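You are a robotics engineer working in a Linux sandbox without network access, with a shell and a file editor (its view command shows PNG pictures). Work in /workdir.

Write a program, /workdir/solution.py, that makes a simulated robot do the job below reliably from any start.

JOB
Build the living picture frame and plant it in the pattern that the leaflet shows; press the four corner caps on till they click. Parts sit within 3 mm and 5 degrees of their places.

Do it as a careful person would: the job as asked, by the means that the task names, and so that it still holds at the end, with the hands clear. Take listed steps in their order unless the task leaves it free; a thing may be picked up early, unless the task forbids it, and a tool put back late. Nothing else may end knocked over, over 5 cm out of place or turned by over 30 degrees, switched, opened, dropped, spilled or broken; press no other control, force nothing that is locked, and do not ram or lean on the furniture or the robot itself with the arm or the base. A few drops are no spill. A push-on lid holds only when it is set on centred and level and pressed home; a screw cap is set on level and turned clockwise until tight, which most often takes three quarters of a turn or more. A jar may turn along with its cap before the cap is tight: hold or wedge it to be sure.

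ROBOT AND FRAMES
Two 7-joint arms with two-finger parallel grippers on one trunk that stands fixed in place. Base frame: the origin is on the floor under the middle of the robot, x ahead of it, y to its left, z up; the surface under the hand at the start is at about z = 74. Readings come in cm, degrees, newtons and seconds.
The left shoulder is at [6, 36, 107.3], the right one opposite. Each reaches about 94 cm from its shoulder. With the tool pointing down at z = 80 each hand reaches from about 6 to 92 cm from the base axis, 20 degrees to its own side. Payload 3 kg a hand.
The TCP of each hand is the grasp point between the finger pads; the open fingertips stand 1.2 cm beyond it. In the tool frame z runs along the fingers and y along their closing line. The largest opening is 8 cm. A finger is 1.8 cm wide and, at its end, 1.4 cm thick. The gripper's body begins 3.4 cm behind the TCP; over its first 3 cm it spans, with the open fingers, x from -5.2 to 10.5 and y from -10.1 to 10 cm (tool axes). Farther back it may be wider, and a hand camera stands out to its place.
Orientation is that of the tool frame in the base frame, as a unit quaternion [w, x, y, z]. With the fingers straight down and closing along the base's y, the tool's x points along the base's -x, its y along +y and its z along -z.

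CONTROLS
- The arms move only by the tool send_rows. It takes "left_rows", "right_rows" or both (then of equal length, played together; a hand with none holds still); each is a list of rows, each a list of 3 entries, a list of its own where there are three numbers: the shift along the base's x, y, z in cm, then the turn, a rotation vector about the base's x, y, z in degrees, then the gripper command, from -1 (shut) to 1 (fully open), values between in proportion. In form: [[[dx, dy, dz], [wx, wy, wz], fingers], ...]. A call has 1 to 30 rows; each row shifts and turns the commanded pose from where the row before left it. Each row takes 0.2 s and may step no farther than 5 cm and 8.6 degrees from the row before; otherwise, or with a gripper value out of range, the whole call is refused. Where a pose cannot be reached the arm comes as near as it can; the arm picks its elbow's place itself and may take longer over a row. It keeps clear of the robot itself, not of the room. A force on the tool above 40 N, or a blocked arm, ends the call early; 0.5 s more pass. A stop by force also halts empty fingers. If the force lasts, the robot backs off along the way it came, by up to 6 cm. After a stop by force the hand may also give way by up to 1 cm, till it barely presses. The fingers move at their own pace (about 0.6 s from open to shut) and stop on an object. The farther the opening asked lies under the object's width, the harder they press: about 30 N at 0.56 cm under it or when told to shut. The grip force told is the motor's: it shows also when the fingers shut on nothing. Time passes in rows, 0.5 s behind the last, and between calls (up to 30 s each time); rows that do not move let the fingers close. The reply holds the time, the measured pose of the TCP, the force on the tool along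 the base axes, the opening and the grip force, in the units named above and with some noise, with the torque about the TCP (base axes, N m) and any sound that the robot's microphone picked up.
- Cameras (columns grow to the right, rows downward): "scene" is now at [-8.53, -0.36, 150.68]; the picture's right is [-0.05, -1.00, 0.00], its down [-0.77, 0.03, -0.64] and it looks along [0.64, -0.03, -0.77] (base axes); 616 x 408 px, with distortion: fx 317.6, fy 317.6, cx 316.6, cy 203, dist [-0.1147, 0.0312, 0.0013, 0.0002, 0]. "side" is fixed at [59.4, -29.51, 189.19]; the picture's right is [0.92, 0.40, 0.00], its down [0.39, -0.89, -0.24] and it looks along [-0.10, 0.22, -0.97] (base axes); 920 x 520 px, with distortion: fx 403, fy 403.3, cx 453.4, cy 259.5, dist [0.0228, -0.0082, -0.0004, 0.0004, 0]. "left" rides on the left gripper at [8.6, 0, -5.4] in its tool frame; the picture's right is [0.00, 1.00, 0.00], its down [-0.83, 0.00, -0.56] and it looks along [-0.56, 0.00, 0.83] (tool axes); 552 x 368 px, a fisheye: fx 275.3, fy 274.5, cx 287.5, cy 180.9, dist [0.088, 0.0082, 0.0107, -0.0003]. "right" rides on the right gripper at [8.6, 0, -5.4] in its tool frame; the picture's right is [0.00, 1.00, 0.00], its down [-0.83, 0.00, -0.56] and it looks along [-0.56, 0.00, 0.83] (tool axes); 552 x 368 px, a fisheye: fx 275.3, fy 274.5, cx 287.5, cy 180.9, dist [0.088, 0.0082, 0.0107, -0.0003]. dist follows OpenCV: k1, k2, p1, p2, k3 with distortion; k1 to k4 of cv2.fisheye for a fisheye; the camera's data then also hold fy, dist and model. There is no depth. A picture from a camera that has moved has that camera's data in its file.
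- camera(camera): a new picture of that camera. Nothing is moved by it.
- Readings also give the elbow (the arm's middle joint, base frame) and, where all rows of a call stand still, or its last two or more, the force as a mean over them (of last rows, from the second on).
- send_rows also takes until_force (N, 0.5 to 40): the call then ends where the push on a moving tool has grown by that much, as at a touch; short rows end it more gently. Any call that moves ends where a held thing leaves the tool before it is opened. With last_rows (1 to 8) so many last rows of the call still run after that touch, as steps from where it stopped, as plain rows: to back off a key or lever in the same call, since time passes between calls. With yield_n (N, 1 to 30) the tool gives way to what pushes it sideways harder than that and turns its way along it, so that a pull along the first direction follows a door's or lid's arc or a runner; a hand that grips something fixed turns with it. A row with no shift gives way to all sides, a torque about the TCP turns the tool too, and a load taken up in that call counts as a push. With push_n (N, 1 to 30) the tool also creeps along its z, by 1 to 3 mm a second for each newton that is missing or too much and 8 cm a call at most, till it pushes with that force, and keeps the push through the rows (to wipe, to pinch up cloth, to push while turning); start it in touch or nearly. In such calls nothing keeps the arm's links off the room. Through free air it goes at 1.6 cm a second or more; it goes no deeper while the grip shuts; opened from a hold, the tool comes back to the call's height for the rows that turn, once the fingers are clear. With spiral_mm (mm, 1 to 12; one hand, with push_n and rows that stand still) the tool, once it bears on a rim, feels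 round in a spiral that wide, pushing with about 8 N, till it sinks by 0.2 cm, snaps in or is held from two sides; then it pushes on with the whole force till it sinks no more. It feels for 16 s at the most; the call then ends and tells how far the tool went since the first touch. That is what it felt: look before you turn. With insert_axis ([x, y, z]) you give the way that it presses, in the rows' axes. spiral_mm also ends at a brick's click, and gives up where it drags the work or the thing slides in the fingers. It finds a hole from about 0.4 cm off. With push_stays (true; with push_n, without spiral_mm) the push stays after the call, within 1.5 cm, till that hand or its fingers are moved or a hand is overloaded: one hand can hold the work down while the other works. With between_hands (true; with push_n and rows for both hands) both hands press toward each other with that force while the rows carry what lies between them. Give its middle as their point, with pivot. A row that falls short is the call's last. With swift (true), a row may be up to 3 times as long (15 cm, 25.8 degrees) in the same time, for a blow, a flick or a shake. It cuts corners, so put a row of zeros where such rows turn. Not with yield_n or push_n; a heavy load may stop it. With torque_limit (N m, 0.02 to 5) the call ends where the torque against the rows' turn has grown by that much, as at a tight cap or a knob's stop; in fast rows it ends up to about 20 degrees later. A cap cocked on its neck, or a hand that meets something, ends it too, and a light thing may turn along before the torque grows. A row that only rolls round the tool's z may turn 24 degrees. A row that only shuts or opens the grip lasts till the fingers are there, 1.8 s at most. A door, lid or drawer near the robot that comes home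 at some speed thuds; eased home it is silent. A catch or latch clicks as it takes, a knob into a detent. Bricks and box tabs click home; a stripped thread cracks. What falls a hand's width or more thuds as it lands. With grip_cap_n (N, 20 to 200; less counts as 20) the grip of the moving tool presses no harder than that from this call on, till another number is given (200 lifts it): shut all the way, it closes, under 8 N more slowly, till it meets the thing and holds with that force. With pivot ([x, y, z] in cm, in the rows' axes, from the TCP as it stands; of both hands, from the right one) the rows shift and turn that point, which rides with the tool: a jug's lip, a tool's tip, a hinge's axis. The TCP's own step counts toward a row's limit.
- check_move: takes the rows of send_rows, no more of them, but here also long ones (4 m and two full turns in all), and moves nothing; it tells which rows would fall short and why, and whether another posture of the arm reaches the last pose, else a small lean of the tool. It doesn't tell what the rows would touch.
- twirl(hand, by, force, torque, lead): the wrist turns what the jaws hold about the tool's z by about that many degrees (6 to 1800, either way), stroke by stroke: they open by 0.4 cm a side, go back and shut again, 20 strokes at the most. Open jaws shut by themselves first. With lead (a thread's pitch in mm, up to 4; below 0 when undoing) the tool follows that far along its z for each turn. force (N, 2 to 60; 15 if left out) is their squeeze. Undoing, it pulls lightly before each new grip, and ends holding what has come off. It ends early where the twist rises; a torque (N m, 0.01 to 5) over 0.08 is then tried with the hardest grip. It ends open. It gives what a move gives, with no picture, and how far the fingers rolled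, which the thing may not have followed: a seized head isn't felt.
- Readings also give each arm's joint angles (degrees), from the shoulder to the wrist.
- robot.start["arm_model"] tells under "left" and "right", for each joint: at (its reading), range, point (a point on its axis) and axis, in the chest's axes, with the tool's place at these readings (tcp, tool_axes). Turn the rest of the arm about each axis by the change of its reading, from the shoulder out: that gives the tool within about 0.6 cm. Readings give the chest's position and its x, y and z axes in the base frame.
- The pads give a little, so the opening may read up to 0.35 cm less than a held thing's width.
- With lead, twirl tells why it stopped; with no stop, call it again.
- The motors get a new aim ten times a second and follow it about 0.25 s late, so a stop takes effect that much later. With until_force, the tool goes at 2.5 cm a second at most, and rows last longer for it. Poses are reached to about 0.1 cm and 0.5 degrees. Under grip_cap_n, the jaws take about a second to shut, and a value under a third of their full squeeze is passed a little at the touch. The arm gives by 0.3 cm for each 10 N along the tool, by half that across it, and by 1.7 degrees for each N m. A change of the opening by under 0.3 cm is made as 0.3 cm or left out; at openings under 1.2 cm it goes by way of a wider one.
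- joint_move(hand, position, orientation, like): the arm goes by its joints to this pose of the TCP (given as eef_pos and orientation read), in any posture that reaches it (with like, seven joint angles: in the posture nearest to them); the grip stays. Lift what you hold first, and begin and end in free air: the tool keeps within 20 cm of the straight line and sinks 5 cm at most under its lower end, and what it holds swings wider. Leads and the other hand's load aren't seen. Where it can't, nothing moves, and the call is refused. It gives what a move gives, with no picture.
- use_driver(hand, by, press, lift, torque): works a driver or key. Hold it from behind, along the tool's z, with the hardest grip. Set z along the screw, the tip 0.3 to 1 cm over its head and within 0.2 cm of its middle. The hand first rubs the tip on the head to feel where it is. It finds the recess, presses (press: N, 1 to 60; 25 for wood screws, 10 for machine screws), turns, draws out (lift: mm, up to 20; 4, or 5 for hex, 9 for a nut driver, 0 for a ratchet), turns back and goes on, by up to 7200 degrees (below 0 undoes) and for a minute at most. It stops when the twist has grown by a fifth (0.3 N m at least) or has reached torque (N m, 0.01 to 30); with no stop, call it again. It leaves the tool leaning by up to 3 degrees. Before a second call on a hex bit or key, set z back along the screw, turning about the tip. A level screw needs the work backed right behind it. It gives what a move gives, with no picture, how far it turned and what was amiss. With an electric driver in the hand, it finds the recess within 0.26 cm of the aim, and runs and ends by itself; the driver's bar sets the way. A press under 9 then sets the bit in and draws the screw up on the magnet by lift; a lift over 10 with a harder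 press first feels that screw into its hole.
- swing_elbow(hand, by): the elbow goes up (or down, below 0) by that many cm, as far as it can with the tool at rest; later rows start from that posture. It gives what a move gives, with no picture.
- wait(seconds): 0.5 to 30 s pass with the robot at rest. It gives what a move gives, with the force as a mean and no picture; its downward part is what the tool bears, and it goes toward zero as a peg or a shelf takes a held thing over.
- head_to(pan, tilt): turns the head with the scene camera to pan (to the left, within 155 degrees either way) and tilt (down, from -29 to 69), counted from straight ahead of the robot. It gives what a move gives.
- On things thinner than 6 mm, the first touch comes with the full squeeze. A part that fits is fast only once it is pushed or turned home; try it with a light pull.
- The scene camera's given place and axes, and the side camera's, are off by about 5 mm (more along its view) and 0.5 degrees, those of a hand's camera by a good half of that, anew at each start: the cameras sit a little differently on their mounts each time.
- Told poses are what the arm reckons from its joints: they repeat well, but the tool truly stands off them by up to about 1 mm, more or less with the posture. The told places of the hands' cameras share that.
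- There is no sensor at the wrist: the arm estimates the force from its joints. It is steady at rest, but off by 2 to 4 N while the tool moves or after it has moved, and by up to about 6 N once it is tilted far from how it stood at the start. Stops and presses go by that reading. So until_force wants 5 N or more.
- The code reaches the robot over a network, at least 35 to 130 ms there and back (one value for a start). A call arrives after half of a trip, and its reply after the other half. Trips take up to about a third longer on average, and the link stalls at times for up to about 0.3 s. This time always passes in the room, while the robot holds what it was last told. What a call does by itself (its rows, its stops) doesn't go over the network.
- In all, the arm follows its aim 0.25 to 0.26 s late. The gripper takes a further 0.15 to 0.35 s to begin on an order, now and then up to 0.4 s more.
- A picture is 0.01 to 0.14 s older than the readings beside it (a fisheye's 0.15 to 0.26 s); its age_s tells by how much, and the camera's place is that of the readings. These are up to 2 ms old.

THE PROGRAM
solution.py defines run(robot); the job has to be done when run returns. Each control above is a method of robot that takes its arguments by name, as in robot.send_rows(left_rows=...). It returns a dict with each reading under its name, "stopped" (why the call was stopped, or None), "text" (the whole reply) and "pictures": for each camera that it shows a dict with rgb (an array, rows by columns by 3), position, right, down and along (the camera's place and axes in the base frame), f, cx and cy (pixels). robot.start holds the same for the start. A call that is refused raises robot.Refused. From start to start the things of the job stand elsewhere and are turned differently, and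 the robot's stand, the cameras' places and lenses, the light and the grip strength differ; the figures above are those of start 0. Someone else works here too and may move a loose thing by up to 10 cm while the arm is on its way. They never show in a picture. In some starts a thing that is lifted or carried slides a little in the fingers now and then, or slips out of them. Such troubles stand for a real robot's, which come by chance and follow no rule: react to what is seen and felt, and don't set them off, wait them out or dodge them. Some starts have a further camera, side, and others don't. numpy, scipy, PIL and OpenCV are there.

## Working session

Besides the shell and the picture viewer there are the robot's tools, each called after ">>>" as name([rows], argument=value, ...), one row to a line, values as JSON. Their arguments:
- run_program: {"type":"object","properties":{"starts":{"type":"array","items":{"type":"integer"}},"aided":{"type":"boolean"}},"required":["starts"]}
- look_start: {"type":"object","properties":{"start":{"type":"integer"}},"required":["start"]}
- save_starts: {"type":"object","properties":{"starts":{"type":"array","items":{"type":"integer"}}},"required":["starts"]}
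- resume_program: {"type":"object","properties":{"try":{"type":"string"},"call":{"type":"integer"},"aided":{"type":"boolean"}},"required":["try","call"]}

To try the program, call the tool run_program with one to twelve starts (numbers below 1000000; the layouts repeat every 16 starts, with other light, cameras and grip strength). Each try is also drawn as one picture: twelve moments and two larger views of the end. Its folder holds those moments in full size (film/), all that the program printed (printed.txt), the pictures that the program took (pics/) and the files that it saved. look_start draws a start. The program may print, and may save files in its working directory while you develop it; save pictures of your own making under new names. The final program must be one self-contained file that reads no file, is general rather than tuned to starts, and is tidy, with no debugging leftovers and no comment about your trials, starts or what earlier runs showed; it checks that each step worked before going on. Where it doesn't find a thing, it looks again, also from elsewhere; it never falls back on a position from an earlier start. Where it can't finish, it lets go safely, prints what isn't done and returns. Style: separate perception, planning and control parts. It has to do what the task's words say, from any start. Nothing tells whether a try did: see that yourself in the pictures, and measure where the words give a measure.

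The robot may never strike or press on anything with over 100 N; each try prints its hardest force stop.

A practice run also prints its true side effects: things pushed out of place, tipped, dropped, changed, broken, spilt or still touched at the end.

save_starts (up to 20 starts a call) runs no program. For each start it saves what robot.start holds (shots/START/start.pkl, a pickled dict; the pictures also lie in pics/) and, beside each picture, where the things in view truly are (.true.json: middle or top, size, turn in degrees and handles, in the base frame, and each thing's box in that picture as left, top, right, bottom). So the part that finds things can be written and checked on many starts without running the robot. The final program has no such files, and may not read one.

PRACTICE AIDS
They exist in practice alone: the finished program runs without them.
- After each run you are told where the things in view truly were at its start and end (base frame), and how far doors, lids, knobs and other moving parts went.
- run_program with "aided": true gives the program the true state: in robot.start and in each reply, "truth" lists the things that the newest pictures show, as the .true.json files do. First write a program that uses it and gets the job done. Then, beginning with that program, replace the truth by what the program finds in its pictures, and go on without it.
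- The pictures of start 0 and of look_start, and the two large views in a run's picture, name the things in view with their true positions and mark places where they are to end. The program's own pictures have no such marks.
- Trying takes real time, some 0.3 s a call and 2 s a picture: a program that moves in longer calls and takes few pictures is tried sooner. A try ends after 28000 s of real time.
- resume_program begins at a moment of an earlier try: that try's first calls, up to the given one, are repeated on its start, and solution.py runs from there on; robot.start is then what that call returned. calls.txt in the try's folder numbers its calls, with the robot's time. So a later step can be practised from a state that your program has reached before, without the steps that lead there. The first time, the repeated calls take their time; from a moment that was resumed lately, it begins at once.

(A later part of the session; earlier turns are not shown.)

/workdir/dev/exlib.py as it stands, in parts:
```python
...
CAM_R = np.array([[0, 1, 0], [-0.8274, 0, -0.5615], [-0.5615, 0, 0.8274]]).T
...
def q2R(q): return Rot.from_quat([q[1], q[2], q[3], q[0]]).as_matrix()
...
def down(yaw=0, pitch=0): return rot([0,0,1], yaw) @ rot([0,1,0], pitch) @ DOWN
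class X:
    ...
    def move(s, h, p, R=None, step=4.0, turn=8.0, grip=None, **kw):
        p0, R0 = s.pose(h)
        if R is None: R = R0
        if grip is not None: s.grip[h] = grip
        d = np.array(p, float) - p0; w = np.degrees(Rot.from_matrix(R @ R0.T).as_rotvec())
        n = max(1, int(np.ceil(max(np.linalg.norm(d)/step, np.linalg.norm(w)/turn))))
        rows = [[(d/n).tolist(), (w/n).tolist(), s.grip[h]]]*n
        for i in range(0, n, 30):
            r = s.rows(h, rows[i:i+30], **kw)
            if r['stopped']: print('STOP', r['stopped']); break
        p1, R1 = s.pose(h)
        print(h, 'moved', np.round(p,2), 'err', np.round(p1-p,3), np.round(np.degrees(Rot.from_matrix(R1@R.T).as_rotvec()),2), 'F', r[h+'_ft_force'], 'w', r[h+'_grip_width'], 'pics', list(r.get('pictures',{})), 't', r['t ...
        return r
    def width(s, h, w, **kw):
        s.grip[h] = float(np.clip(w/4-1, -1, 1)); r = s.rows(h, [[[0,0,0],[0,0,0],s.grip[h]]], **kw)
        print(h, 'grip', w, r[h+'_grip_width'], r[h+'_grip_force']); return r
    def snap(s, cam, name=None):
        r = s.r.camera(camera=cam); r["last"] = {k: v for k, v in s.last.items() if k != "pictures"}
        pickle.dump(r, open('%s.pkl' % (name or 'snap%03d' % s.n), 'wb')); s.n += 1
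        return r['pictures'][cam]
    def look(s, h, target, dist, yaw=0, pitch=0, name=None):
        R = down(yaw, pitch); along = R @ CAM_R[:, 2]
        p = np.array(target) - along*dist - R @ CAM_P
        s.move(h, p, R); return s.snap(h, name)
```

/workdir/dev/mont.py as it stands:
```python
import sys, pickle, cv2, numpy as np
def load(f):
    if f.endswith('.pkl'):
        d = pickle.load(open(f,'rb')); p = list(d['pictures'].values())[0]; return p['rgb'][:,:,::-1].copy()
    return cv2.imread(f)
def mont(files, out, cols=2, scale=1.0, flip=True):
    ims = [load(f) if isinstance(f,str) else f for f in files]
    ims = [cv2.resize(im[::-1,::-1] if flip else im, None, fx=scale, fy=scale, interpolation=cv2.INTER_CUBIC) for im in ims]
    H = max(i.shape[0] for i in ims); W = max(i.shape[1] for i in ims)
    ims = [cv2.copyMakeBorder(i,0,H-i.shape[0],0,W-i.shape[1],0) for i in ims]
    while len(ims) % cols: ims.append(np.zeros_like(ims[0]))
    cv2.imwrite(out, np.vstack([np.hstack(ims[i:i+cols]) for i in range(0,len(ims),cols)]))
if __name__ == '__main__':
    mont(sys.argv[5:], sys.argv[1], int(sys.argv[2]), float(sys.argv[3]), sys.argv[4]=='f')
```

View /workdir/pics/a.png

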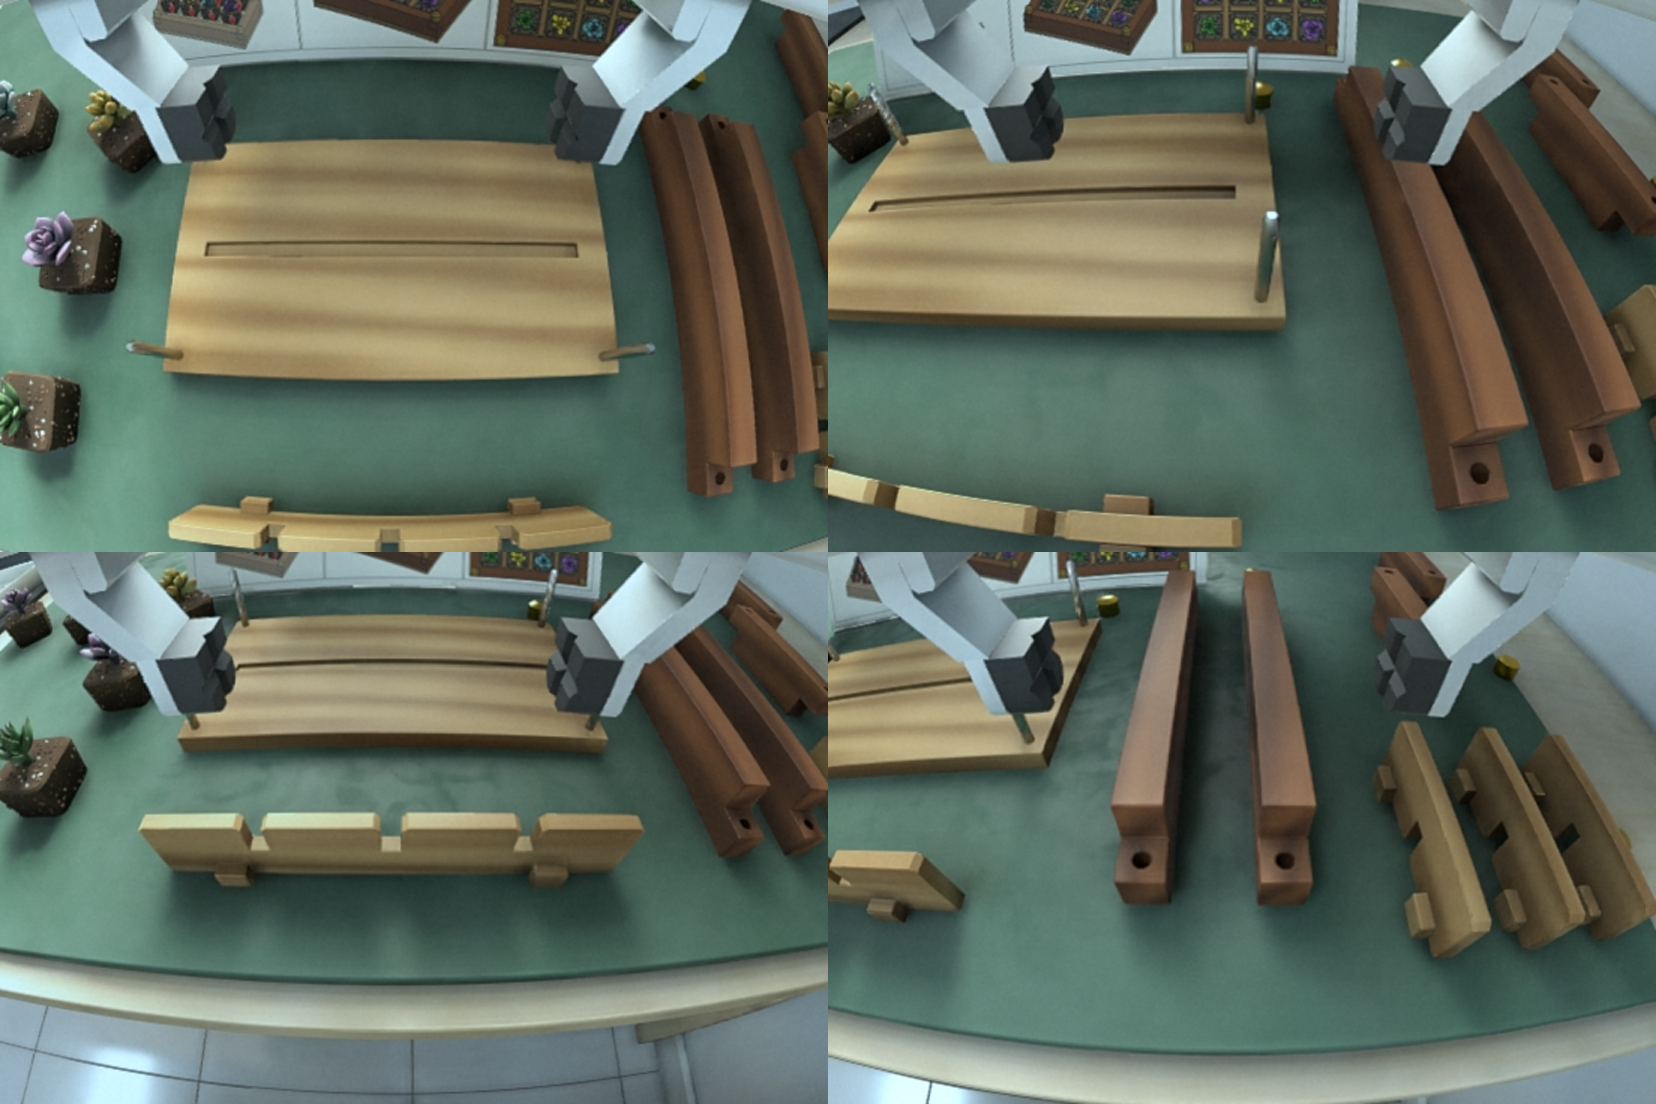

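View /workdir/pics/b.png

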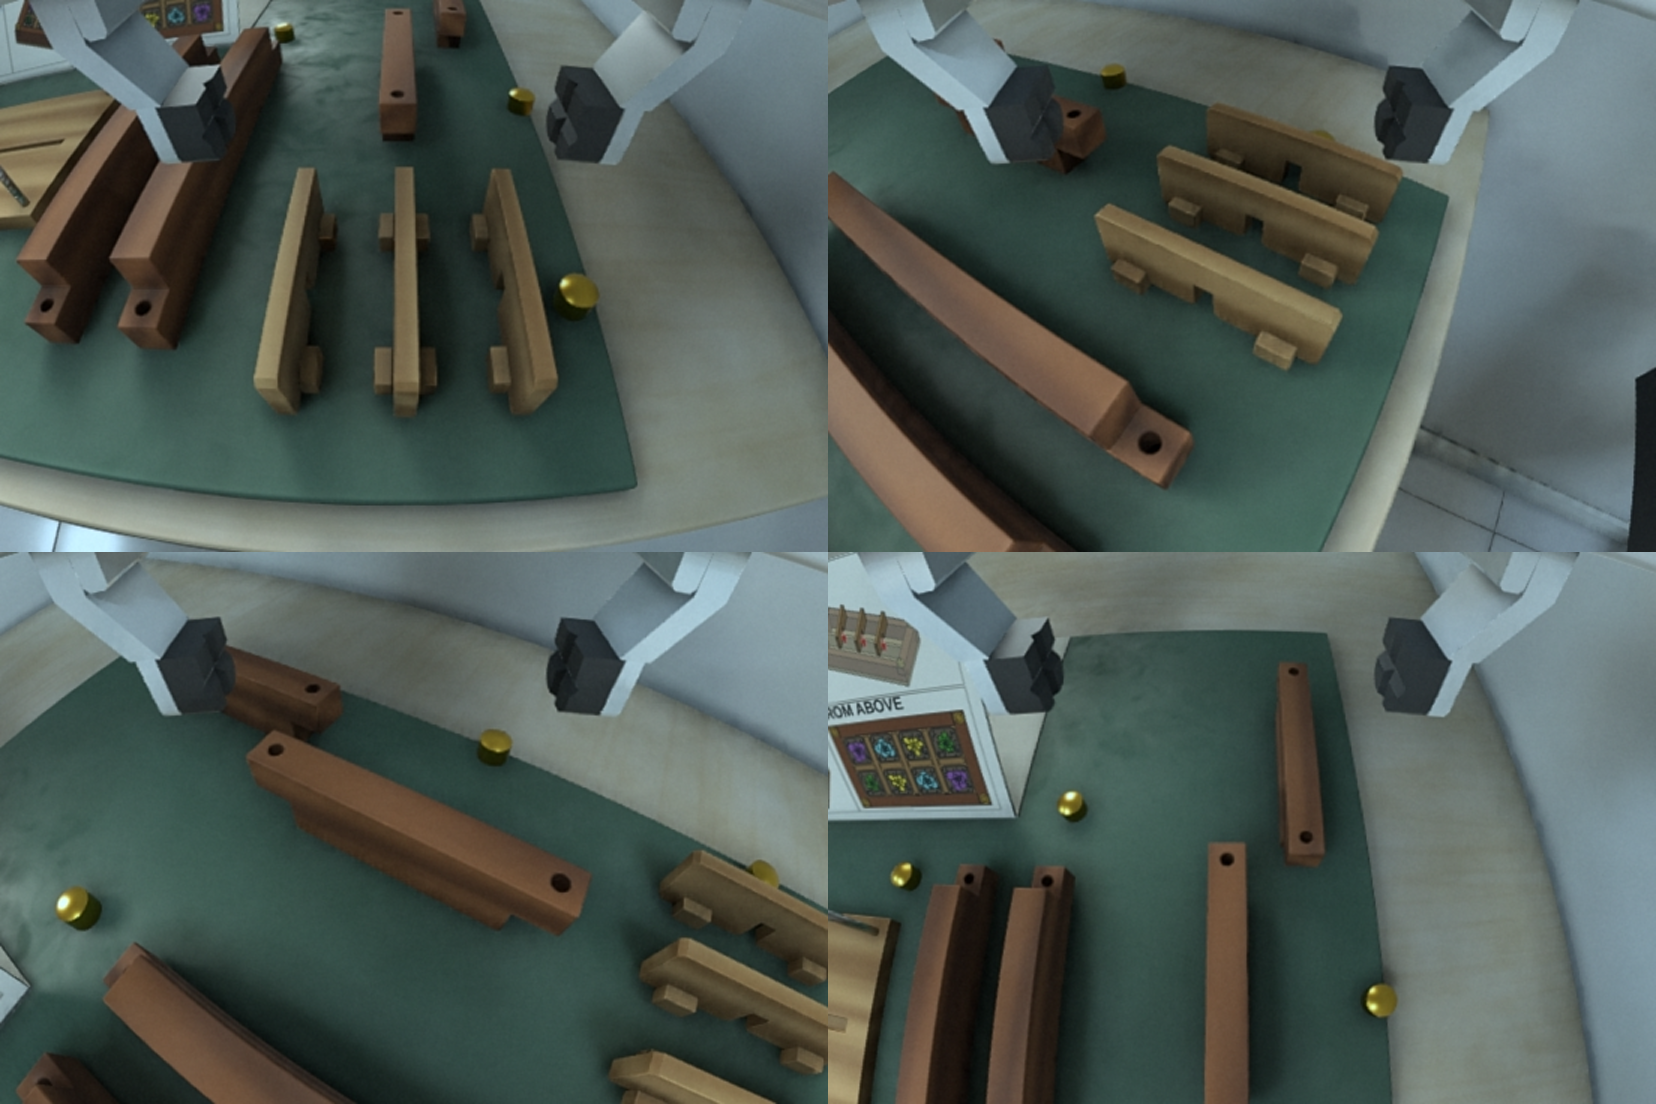

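View /workdir/pics/c.png

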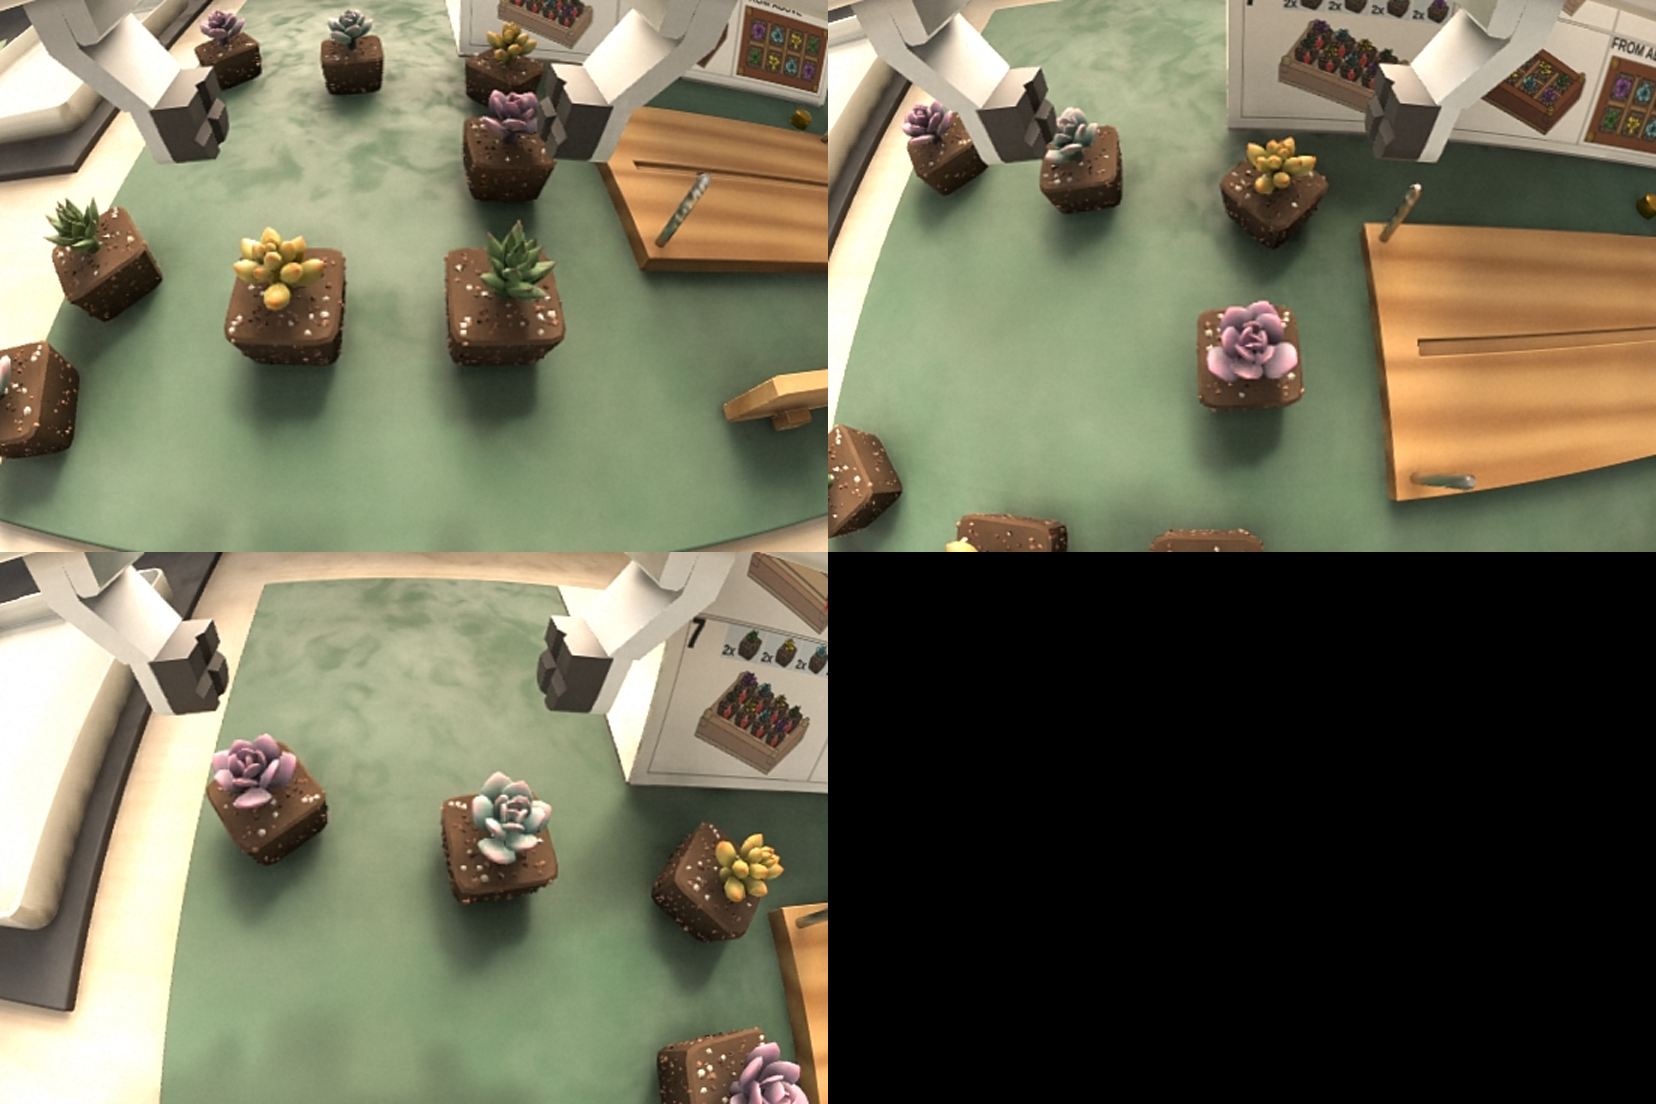

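```bash
cd /workdir && sed -i "s/^        print(h, 'moved'/        if s.verbose or np.linalg.norm(p1-p) > 0.3: print(h, 'moved'/; s/s.n = 0$/s.n = 0; s.verbose = False/" dev/exlib.py && cat > dev/ex2.py <<'EOF'
def run(robot):
    x = X(robot)
    x.move('left', [50, 40, 105], down())
    # calibration views of the base, right hand
    for yaw, pitch, d in [(0,15,26),(45,15,26),(90,15,26),(90,0,20),(-45,15,26),(-90,15,26),(-90,0,20),(0,34,24),(0,-10,24)]:
        x.look('right', [55, -4.5, 76], d, yaw, pitch)
    # close views: pin, groove end, hole, cap, notch
    x.look('right', [48.6, -16.7, 79.5], 13, 0, -25)
    x.move('right', [50, -20, 92], down())
    x.look('right', [42.8, -24, 77], 15, 0, 25)
    x.move('right', [45, -15, 92], down())
    x.look('right', [41.5, -7, 77.5], 14, 0, -25)
    x.move('right', [45, -25, 92], down())
    x.look('right', [44.5, -36, 77], 14, -90, -20)
    x.move('right', [55, -35, 92], down(-90))
    x.look('right', [56, -48.5, 75.5], 13, -90, -15)
    x.move('right', [55, -25, 105], down())
    # the right hand as seen by the left one
    x.move('right', [50, -10, 100], down())
    x.look('left', [50, -10, 104], 28, -90, -50)
    x.move('right', [50, -10, 100], down(90))
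    x.snap('left')
    x.width('right', 0)
    x.snap('left'); x.snap('right')
    x.look('left', [50, -10, 101], 19, -90, -55)
    x.width('right', 4.6)
    x.snap('left'); x.snap('right')
    x.look('left', [50, -10, 104], 28, -90, -50)
    x.move('right', [50, -10, 100], down(-90))
    x.snap('left')
    x.move('right', [55, -35, 105], down())
    x.move('left', [50, 25, 100], down())
    x.look('left', [46.5, 17.4, 77.5], 15, 0, -28)
    x.move('left', [50, 25, 100], down())
    x.look('left', [46.5, 17.4, 77.5], 17, 0, 34)
    x.look('left', [56.4, 15.6, 77.5], 17, 0, 34)
    x.move('left', [50, 10, 100], down())
    for yaw, pitch, d in [(0,15,26),(-45,15,26),(-90,15,26),(45,15,26),(90,15,26),(0,34,24),(0,-10,24)]:
        x.look('left', [55, -4.5, 76], d, yaw, pitch)
EOF
cat dev/exlib.py dev/ex2.py > solution.py
```

```text
(no output)
```

>>> run_program(starts=[0])

```text
start 0: the program ran to its end; ended at 96 s after 75 calls; force stops 0; side effects: none; picture: runs/005_start0/film.png
truly, at the start (base frame, cm): long frame side middle [55.0, -24.0, 76.9], turned 0.0 degrees; short frame side middle [75.6, -44.7, 76.9], turned 178.0 degrees; long frame side middle [55.0, -29.5, 76.9], turned 0.0 degrees; short frame side middle [61.5, -40.2, 76.9], turned 0.0 degrees; long divider middle [41.5, -4.5, 76.8], turned -90.0 degrees; short divider middle [44.5, -36.0, 76.6], turned 0.0 degrees; short divider middle [44.5, -40.5, 76.6], turned 0.0 degrees; short divider middle [44.5, -45.0, 76.6], turned 0.0 degrees; purple echeveria plug middle [56.4, 15.6, 77.8], turned 93.0 degrees; blue echeveria plug middle [41.2, 38.5, 77.8], turned 105.0 degrees; golden sedum plug middle [65.8, 14.0, 77.9], turned 136.0 degrees; houseleek plug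 middle [46.5, 17.4, 77.8], turned -90.0 degrees; houseleek plug middle [48.9, 36.6, 77.8], turned 134.0 degrees; golden sedum plug middle [46.5, 26.2, 77.9], turned -90.0 degrees; blue echeveria plug middle [67.9, 25.2, 77.8], turned -173.0 degrees; purple echeveria plug middle [70.2, 35.8, 77.8], turned 38.0 degrees
truly, at the end (base frame, cm): long frame side middle [55.0, -24.0, 76.9], turned 0.0 degrees; short frame side middle [75.6, -44.7, 76.9], turned 178.0 degrees; long frame side middle [55.0, -29.5, 76.9], turned 0.0 degrees; short frame side middle [61.5, -40.2, 76.9], turned 0.0 degrees; long divider middle [41.5, -4.5, 76.8], turned -90.0 degrees; short divider middle [44.5, -36.0, 76.6], turned 0.0 degrees; short divider middle [44.5, -40.5, 76.6], turned 0.0 degrees; short divider middle [44.5, -45.0, 76.6], turned 0.0 degrees; purple echeveria plug middle [56.4, 15.6, 77.8], turned 93.0 degrees; blue echeveria plug middle [41.2, 38.5, 77.8], turned 105.0 degrees; golden sedum plug middle [65.8, 14.0, 77.9], turned 136.0 degrees; houseleek plug middle [46.5, 17.4, 77.8], turned -90.0 degrees; houseleek plug middle [48.9, 36.6, 77.8], turned 134.0 degrees; golden sedum plug middle [46.5, 26.2, 77.9], turned -90.0 degrees; blue echeveria plug middle [67.9, 25.2, 77.8], turned -173.0 degrees; purple echeveria plug middle [70.2, 35.8, 77.8], turned 38.0 degrees
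right grip 0 0.0 23.4
right grip 4.6 4.58 0.1
```

```bash
cd /workdir; ls runs; ls runs/005_start0 | tr '\n' ' '
```

```text
002_start1
003_start0
004_start0
005_start0
calls.txt film film.png pics printed.txt snap000.pkl snap001.pkl snap002.pkl snap003.pkl snap004.pkl snap005.pkl snap006.pkl snap007.pkl snap008.pkl snap009.pkl snap010.pkl snap011.pkl snap012.pkl snap013.pkl snap014.pkl snap015.pkl snap016.pkl snap017.pkl snap018.pkl snap019.pkl snap020.pkl snap021.pkl snap022.pkl snap023.pkl snap024.pkl snap025.pkl snap026.pkl snap027.pkl snap028.pkl snap029.pkl snap030.pkl snap031.pkl snap032.pkl solution.py 
```

```bash
cd /workdir; R=runs/005_start0; python3 dev/mont.py pics/a.png 2 1.5 f $R/snap0{09,10,11,12,13,22}.pkl;  python3 dev/mont.py pics/b.png 2 1.5 f $R/snap0{14,15,16,17,18,19}.pkl
```

```text
(no output)
```

View /workdir/pics/a.png

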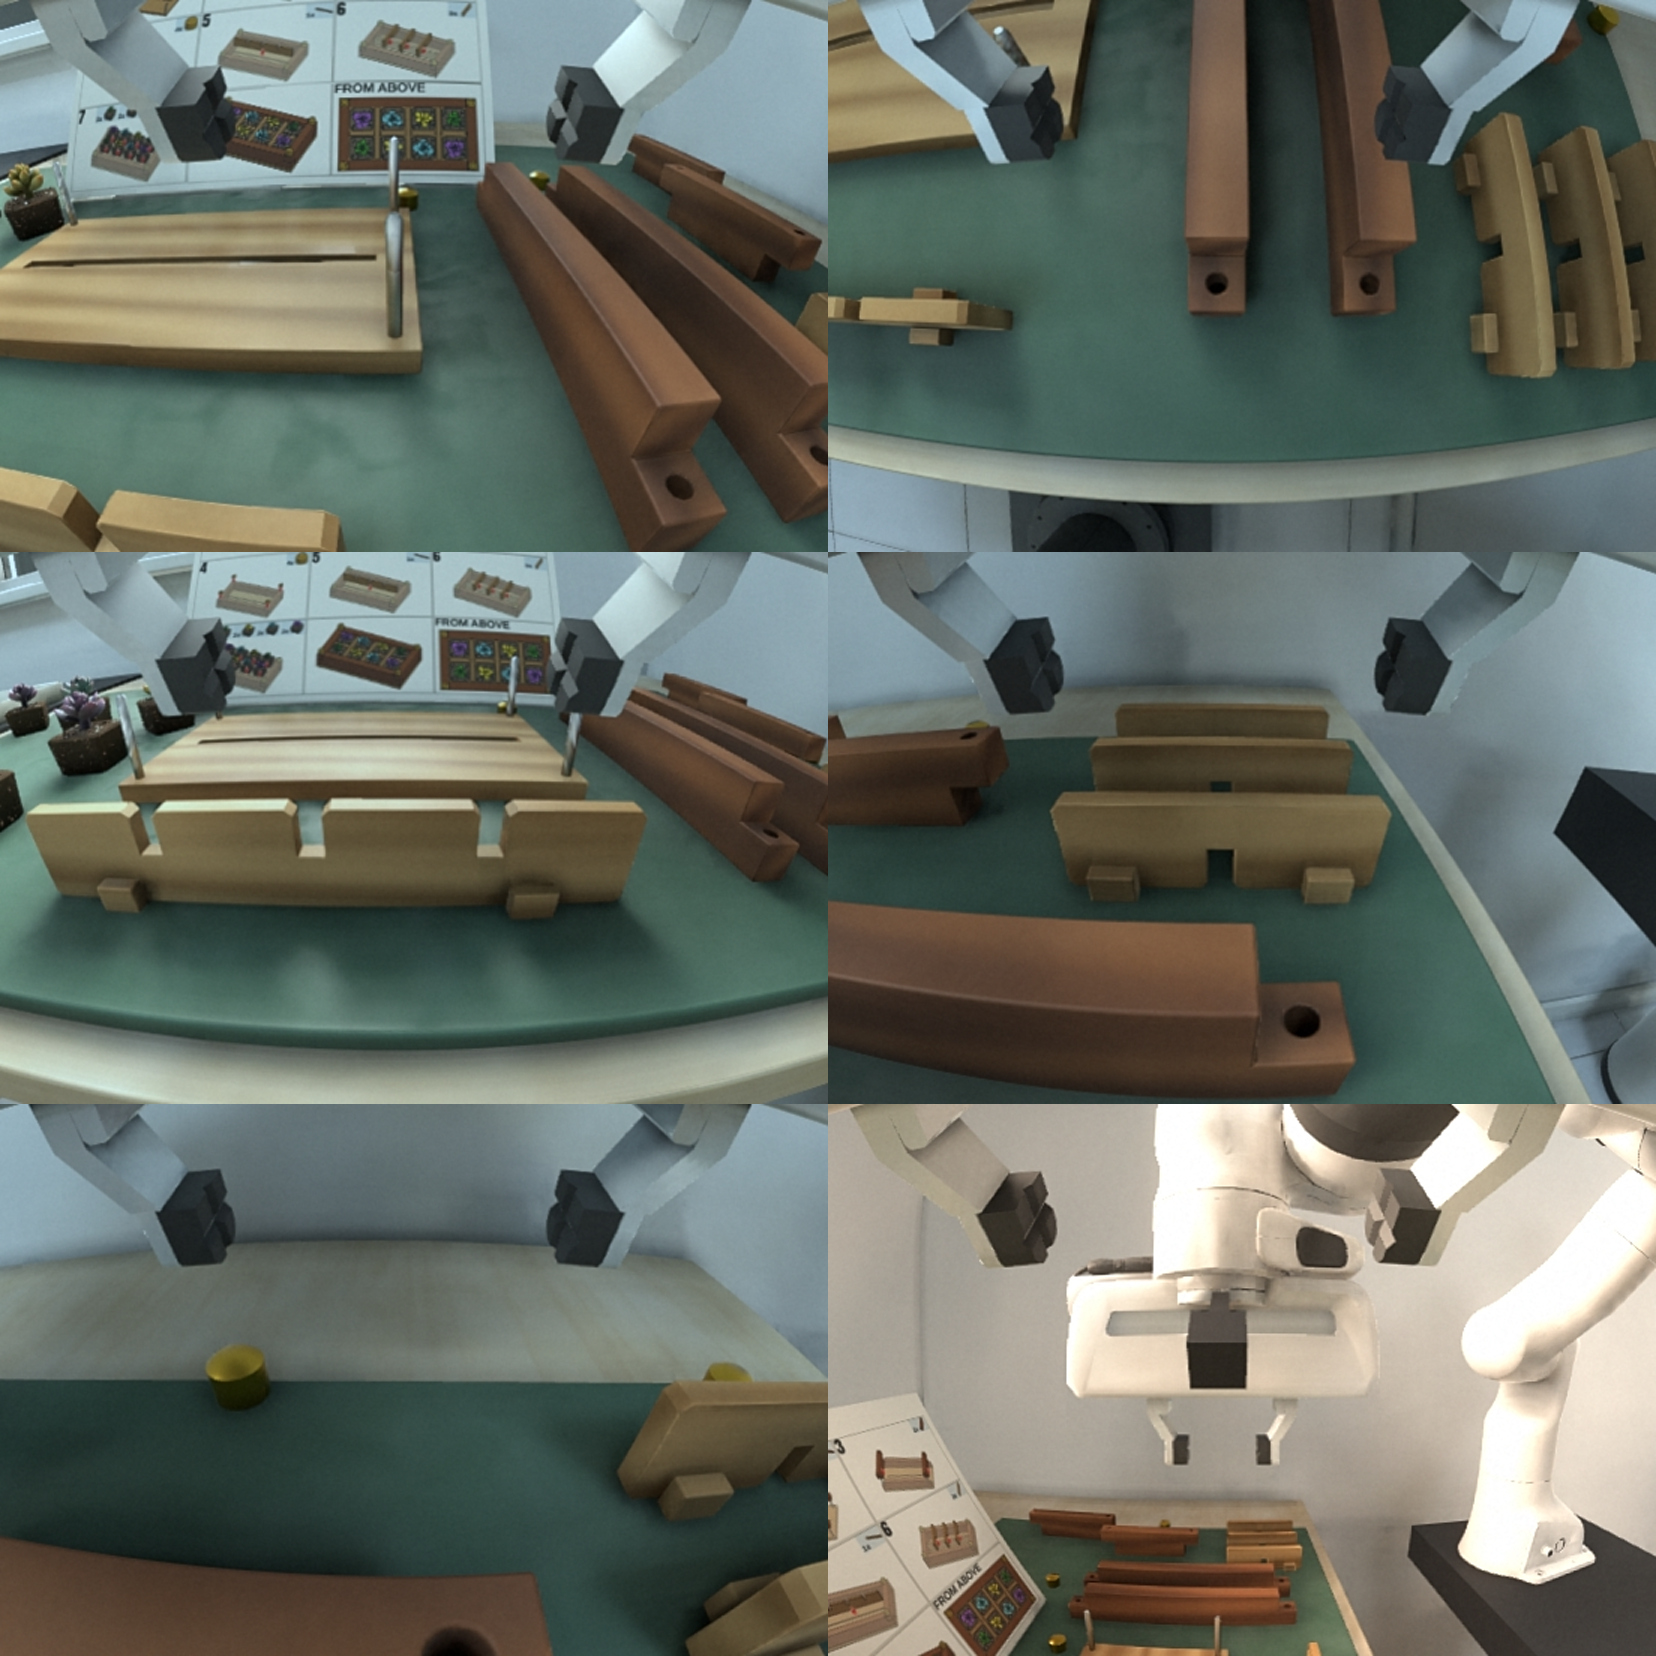

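View /workdir/pics/b.png

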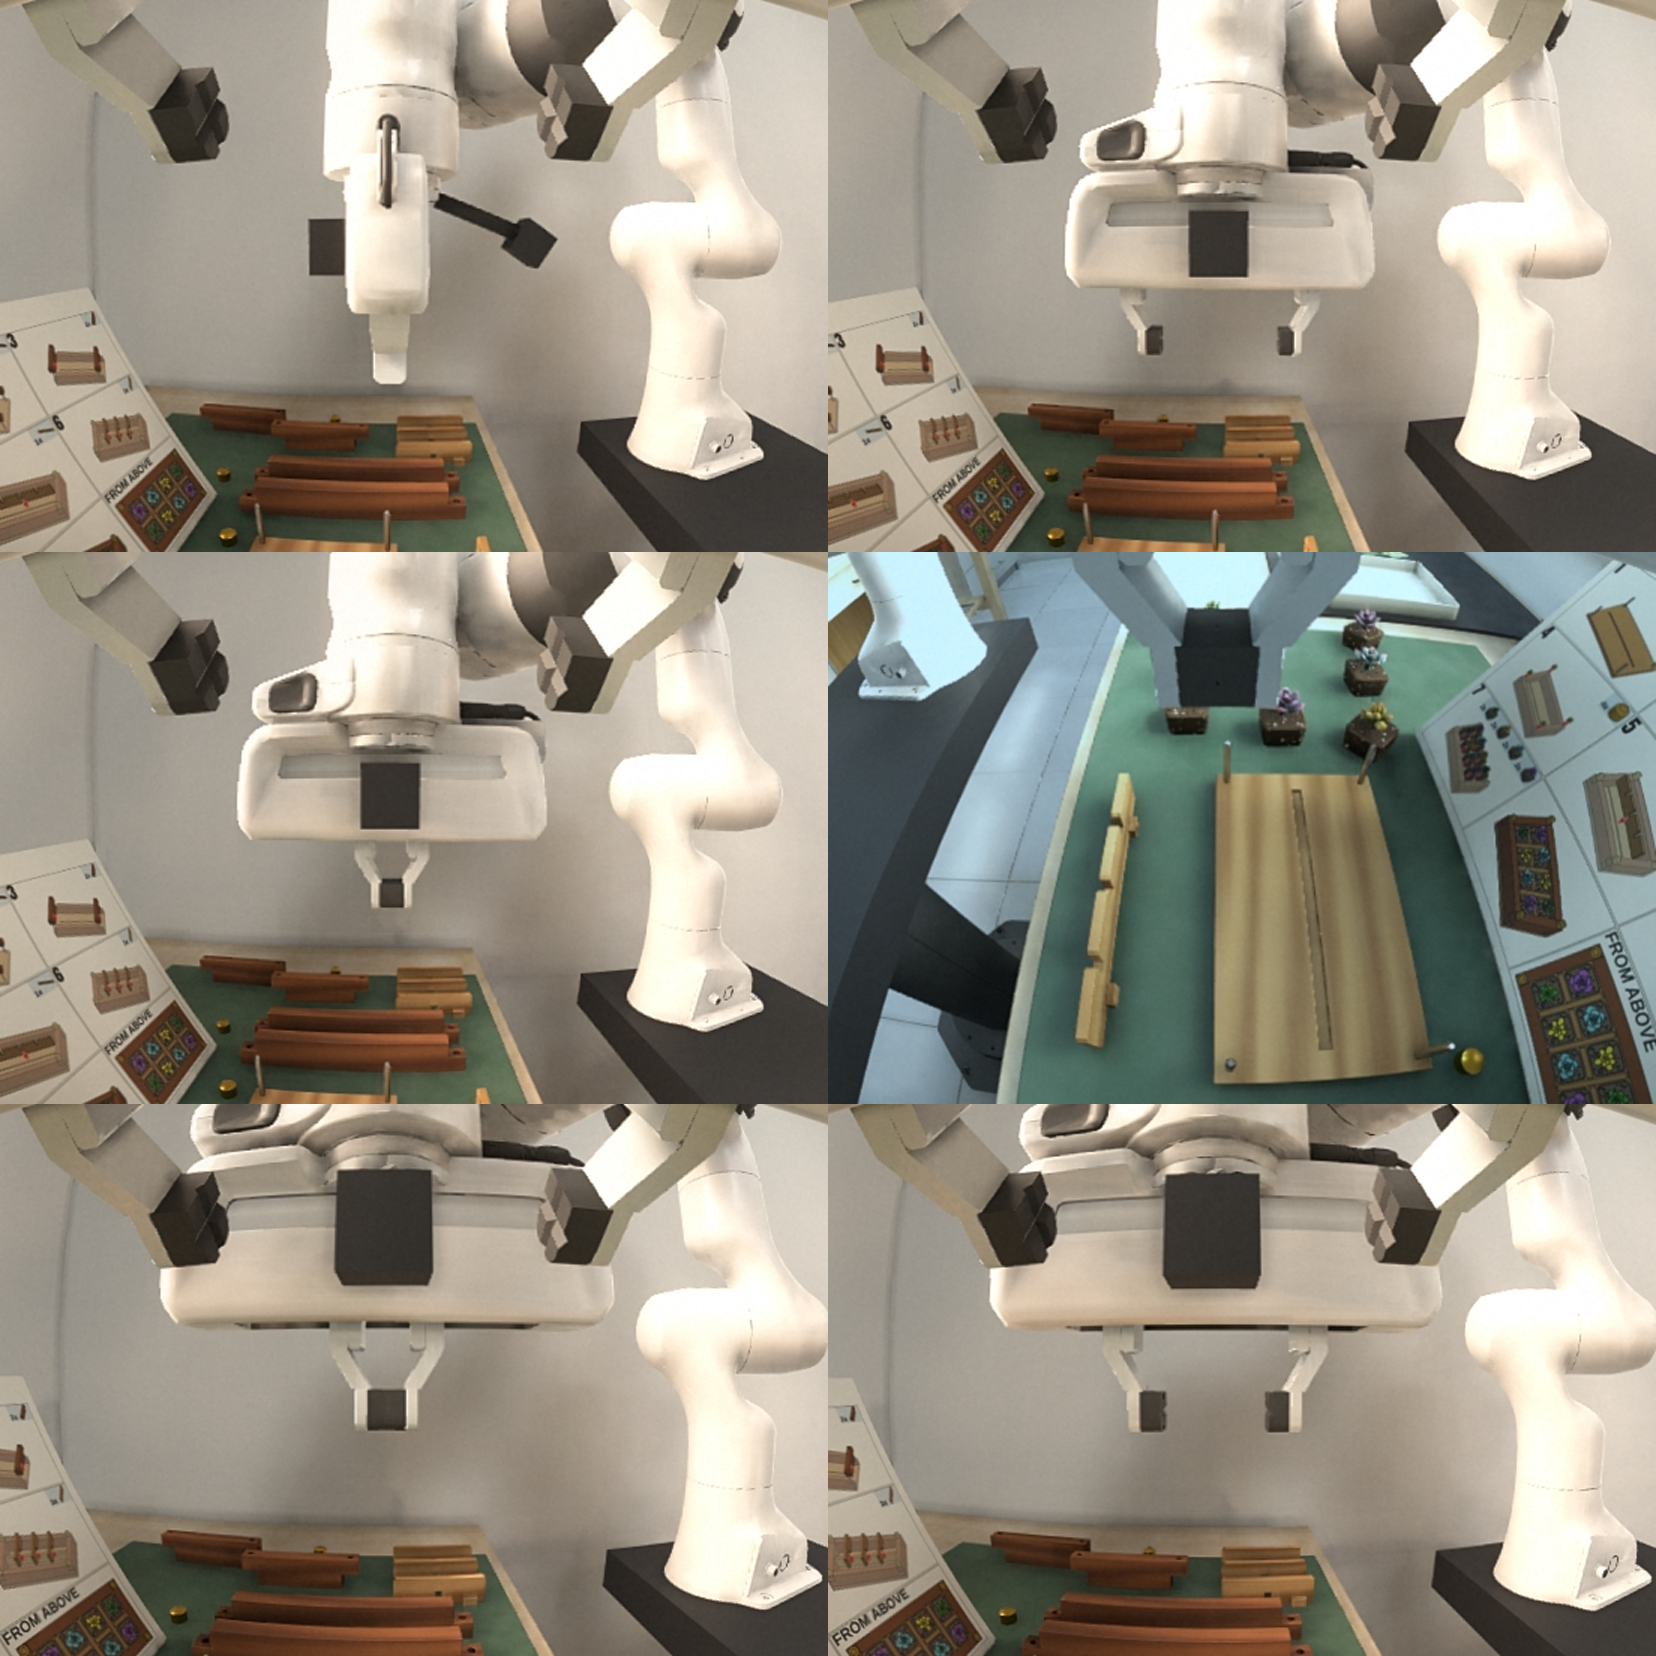

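```bash
cd /workdir; cat > dev/chk1.py <<'EOF'
import sys; sys.path.insert(0,'dev')
from exlib import *
import glob
np.set_printoptions(precision=3, suppress=True, linewidth=160)
def rel(rd, h, p):
    R = q2R(rd[h+'_orientation']); t = np.array(rd[h+'_eef_pos'])
    C = np.array([p['right'],p['down'],p['along']]).T
    return R.T@(p['position']-t), np.degrees(Rot.from_matrix(R.T@C@CAM_R.T).as_rotvec())
for f in sorted(glob.glob('runs/005_start0/snap*.pkl'))[::3]:
    d = pickle.load(open(f,'rb')); h,p = list(d['pictures'].items())[0]
    print(f[-7:-4], h, *rel(d['last'],h,p), p['age_s'])
for s in range(16):
    d = pickle.load(open(f'shots/{s}/start.pkl','rb'))
    for h in ('left','right'):
        p = d['pictures'][h]; print(s,h,*rel(d,h,p),p['f'],p['fy'],p['cx'],p['cy'],p['dist'],p['rgb'].shape)
    p = d['pictures']['scene']; print('      scene', p['position'], p['f'], p['rgb'].shape)
EOF
python3 dev/chk1.py | grep -v ' right .*(368' 
```

```text
000 right [ 8.609  0.091 -5.425] [-0.132  0.022  0.016] 0.181
003 right [ 8.508 -0.021 -5.458] [-0.151 -0.085  0.056] 0.167
006 right [ 8.692 -0.042 -5.392] [0.065 0.009 0.078] 0.182
009 right [ 8.602  0.087 -5.382] [0.015 0.052 0.077] 0.156
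012 right [ 8.754 -0.025 -5.454] [ 0.084 -0.009  0.054] 0.173
015 left [ 8.681  0.013 -5.473] [0.118 0.036 0.052] 0.178
018 left [ 8.697  0.016 -5.457] [ 0.149 -0.024  0.025] 0.164
021 left [ 8.667  0.007 -5.472] [0.033 0.059 0.039] 0.178
024 left [ 8.571  0.049 -5.406] [-0.089  0.1    0.059] 0.156
027 left [ 8.642  0.07  -5.367] [-0.018 -0.005  0.057] 0.184
030 left [ 8.631  0.071 -5.335] [-0.036 -0.268  0.057] 0.169
0 left [ 8.59  0.07 -5.42] [-0.039 -0.     0.035] 275.3 274.5 287.5 180.9 [ 0.088  0.008  0.011 -0.   ] (368, 552, 3)
      scene [ -8.53  -0.36 150.68] 317.6 (408, 616, 3)
1 left [ 8.571 -0.01  -5.393] [ 0.028 -0.024  0.011] 275.3 274.5 287.5 180.9 [ 0.088  0.008  0.011 -0.   ] (368, 552, 3)
      scene [ -8.6    1.09 150.67] 347.8 (408, 616, 3)
2 left [ 8.58 -0.06 -5.38] [ 0.015 -0.13  -0.018] 275.3 274.5 287.5 180.9 [ 0.088  0.008  0.011 -0.   ] (368, 552, 3)
      scene [ -8.26   0.17 151.06] 337.6 (408, 616, 3)
3 left [ 8.529 -0.03  -5.397] [ 0.008 -0.079  0.067] 275.3 274.5 287.5 180.9 [ 0.088  0.008  0.011 -0.   ] (368, 552, 3)
      scene [ -8.44   0.68 150.83] 339.7 (408, 616, 3)
4 left [ 8.62 -0.04 -5.37] [ 0.084 -0.054 -0.028] 275.3 274.5 287.5 180.9 [ 0.088  0.008  0.011 -0.   ] (368, 552, 3)
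      scene [ -8.62   1.31 150.69] 289.5 (408, 616, 3)
5 left [ 8.609 -0.064 -5.417] [-0.041  0.006 -0.023] 275.3 274.5 287.5 180.9 [ 0.088  0.008  0.011 -0.   ] (368, 552, 3)
      scene [ -8.29   1.   151.11] 345.0 (408, 616, 3)
6 left [ 8.6   0.03 -5.41] [ 0.05  -0.046 -0.01 ] 275.3 274.5 287.5 180.9 [ 0.088  0.008  0.011 -0.   ] (368, 552, 3)
      scene [ -8.06   0.3  151.39] 301.7 (408, 616, 3)
7 left [ 8.631 -0.051 -5.396] [ 0.052 -0.188  0.001] 275.3 274.5 287.5 180.9 [ 0.088  0.008  0.011 -0.   ] (368, 552, 3)
      scene [ -8.35  -1.27 151.08] 347.4 (408, 616, 3)
8 left [ 8.58 -0.01 -5.41] [-0.022 -0.021 -0.044] 275.3 274.5 287.5 180.9 [ 0.088  0.008  0.011 -0.   ] (368, 552, 3)
      scene [ -8.52  -0.15 150.68] 282.5 (408, 616, 3)
9 left [ 8.59  0.05 -5.42] [-0.014 -0.149  0.028] 275.3 274.5 287.5 180.9 [ 0.088  0.008  0.011 -0.   ] (368, 552, 3)
      scene [ -8.16   0.25 151.22] 347.8 (408, 616, 3)
10 left [ 8.68  -0.043 -5.38 ] [ 0.046 -0.062  0.047] 275.3 274.5 287.5 180.9 [ 0.088  0.008  0.011 -0.   ] (368, 552, 3)
      scene [ -8.63  -0.45 150.54] 354.1 (408, 616, 3)
11 left [ 8.68  0.04 -5.41] [ 0.061 -0.092  0.046] 275.3 274.5 287.5 180.9 [ 0.088  0.008  0.011 -0.   ] (368, 552, 3)
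      scene [ -9.89  -0.75 149.17] 277.1 (408, 616, 3)
12 left [ 8.649 -0.087 -5.407] [ 0.02   0.045 -0.08 ] 275.3 274.5 287.5 180.9 [ 0.088  0.008  0.011 -0.   ] (368, 552, 3)
      scene [ -8.29  -0.6  151.04] 311.4 (408, 616, 3)
13 left [ 8.67  0.03 -5.41] [-0.03  -0.108 -0.035] 275.3 274.5 287.5 180.9 [ 0.088  0.008  0.011 -0.   ] (368, 552, 3)
      scene [ -8.61  -0.28 150.56] 285.2 (408, 616, 3)
14 left [ 8.621  0.041 -5.393] [ 0.002 -0.119  0.   ] 275.3 274.5 287.5 180.9 [ 0.088  0.008  0.011 -0.   ] (368, 552, 3)
      scene [ -8.03   0.36 151.44] 316.3 (408, 616, 3)
15 left [ 8.64  -0.053 -5.41 ] [ 0.068  0.01  -0.034] 275.3 274.5 287.5 180.9 [ 0.088  0.008  0.011 -0.   ] (368, 552, 3)
      scene [ -8.04  -0.69 151.48] 270.2 (408, 616, 3)
```

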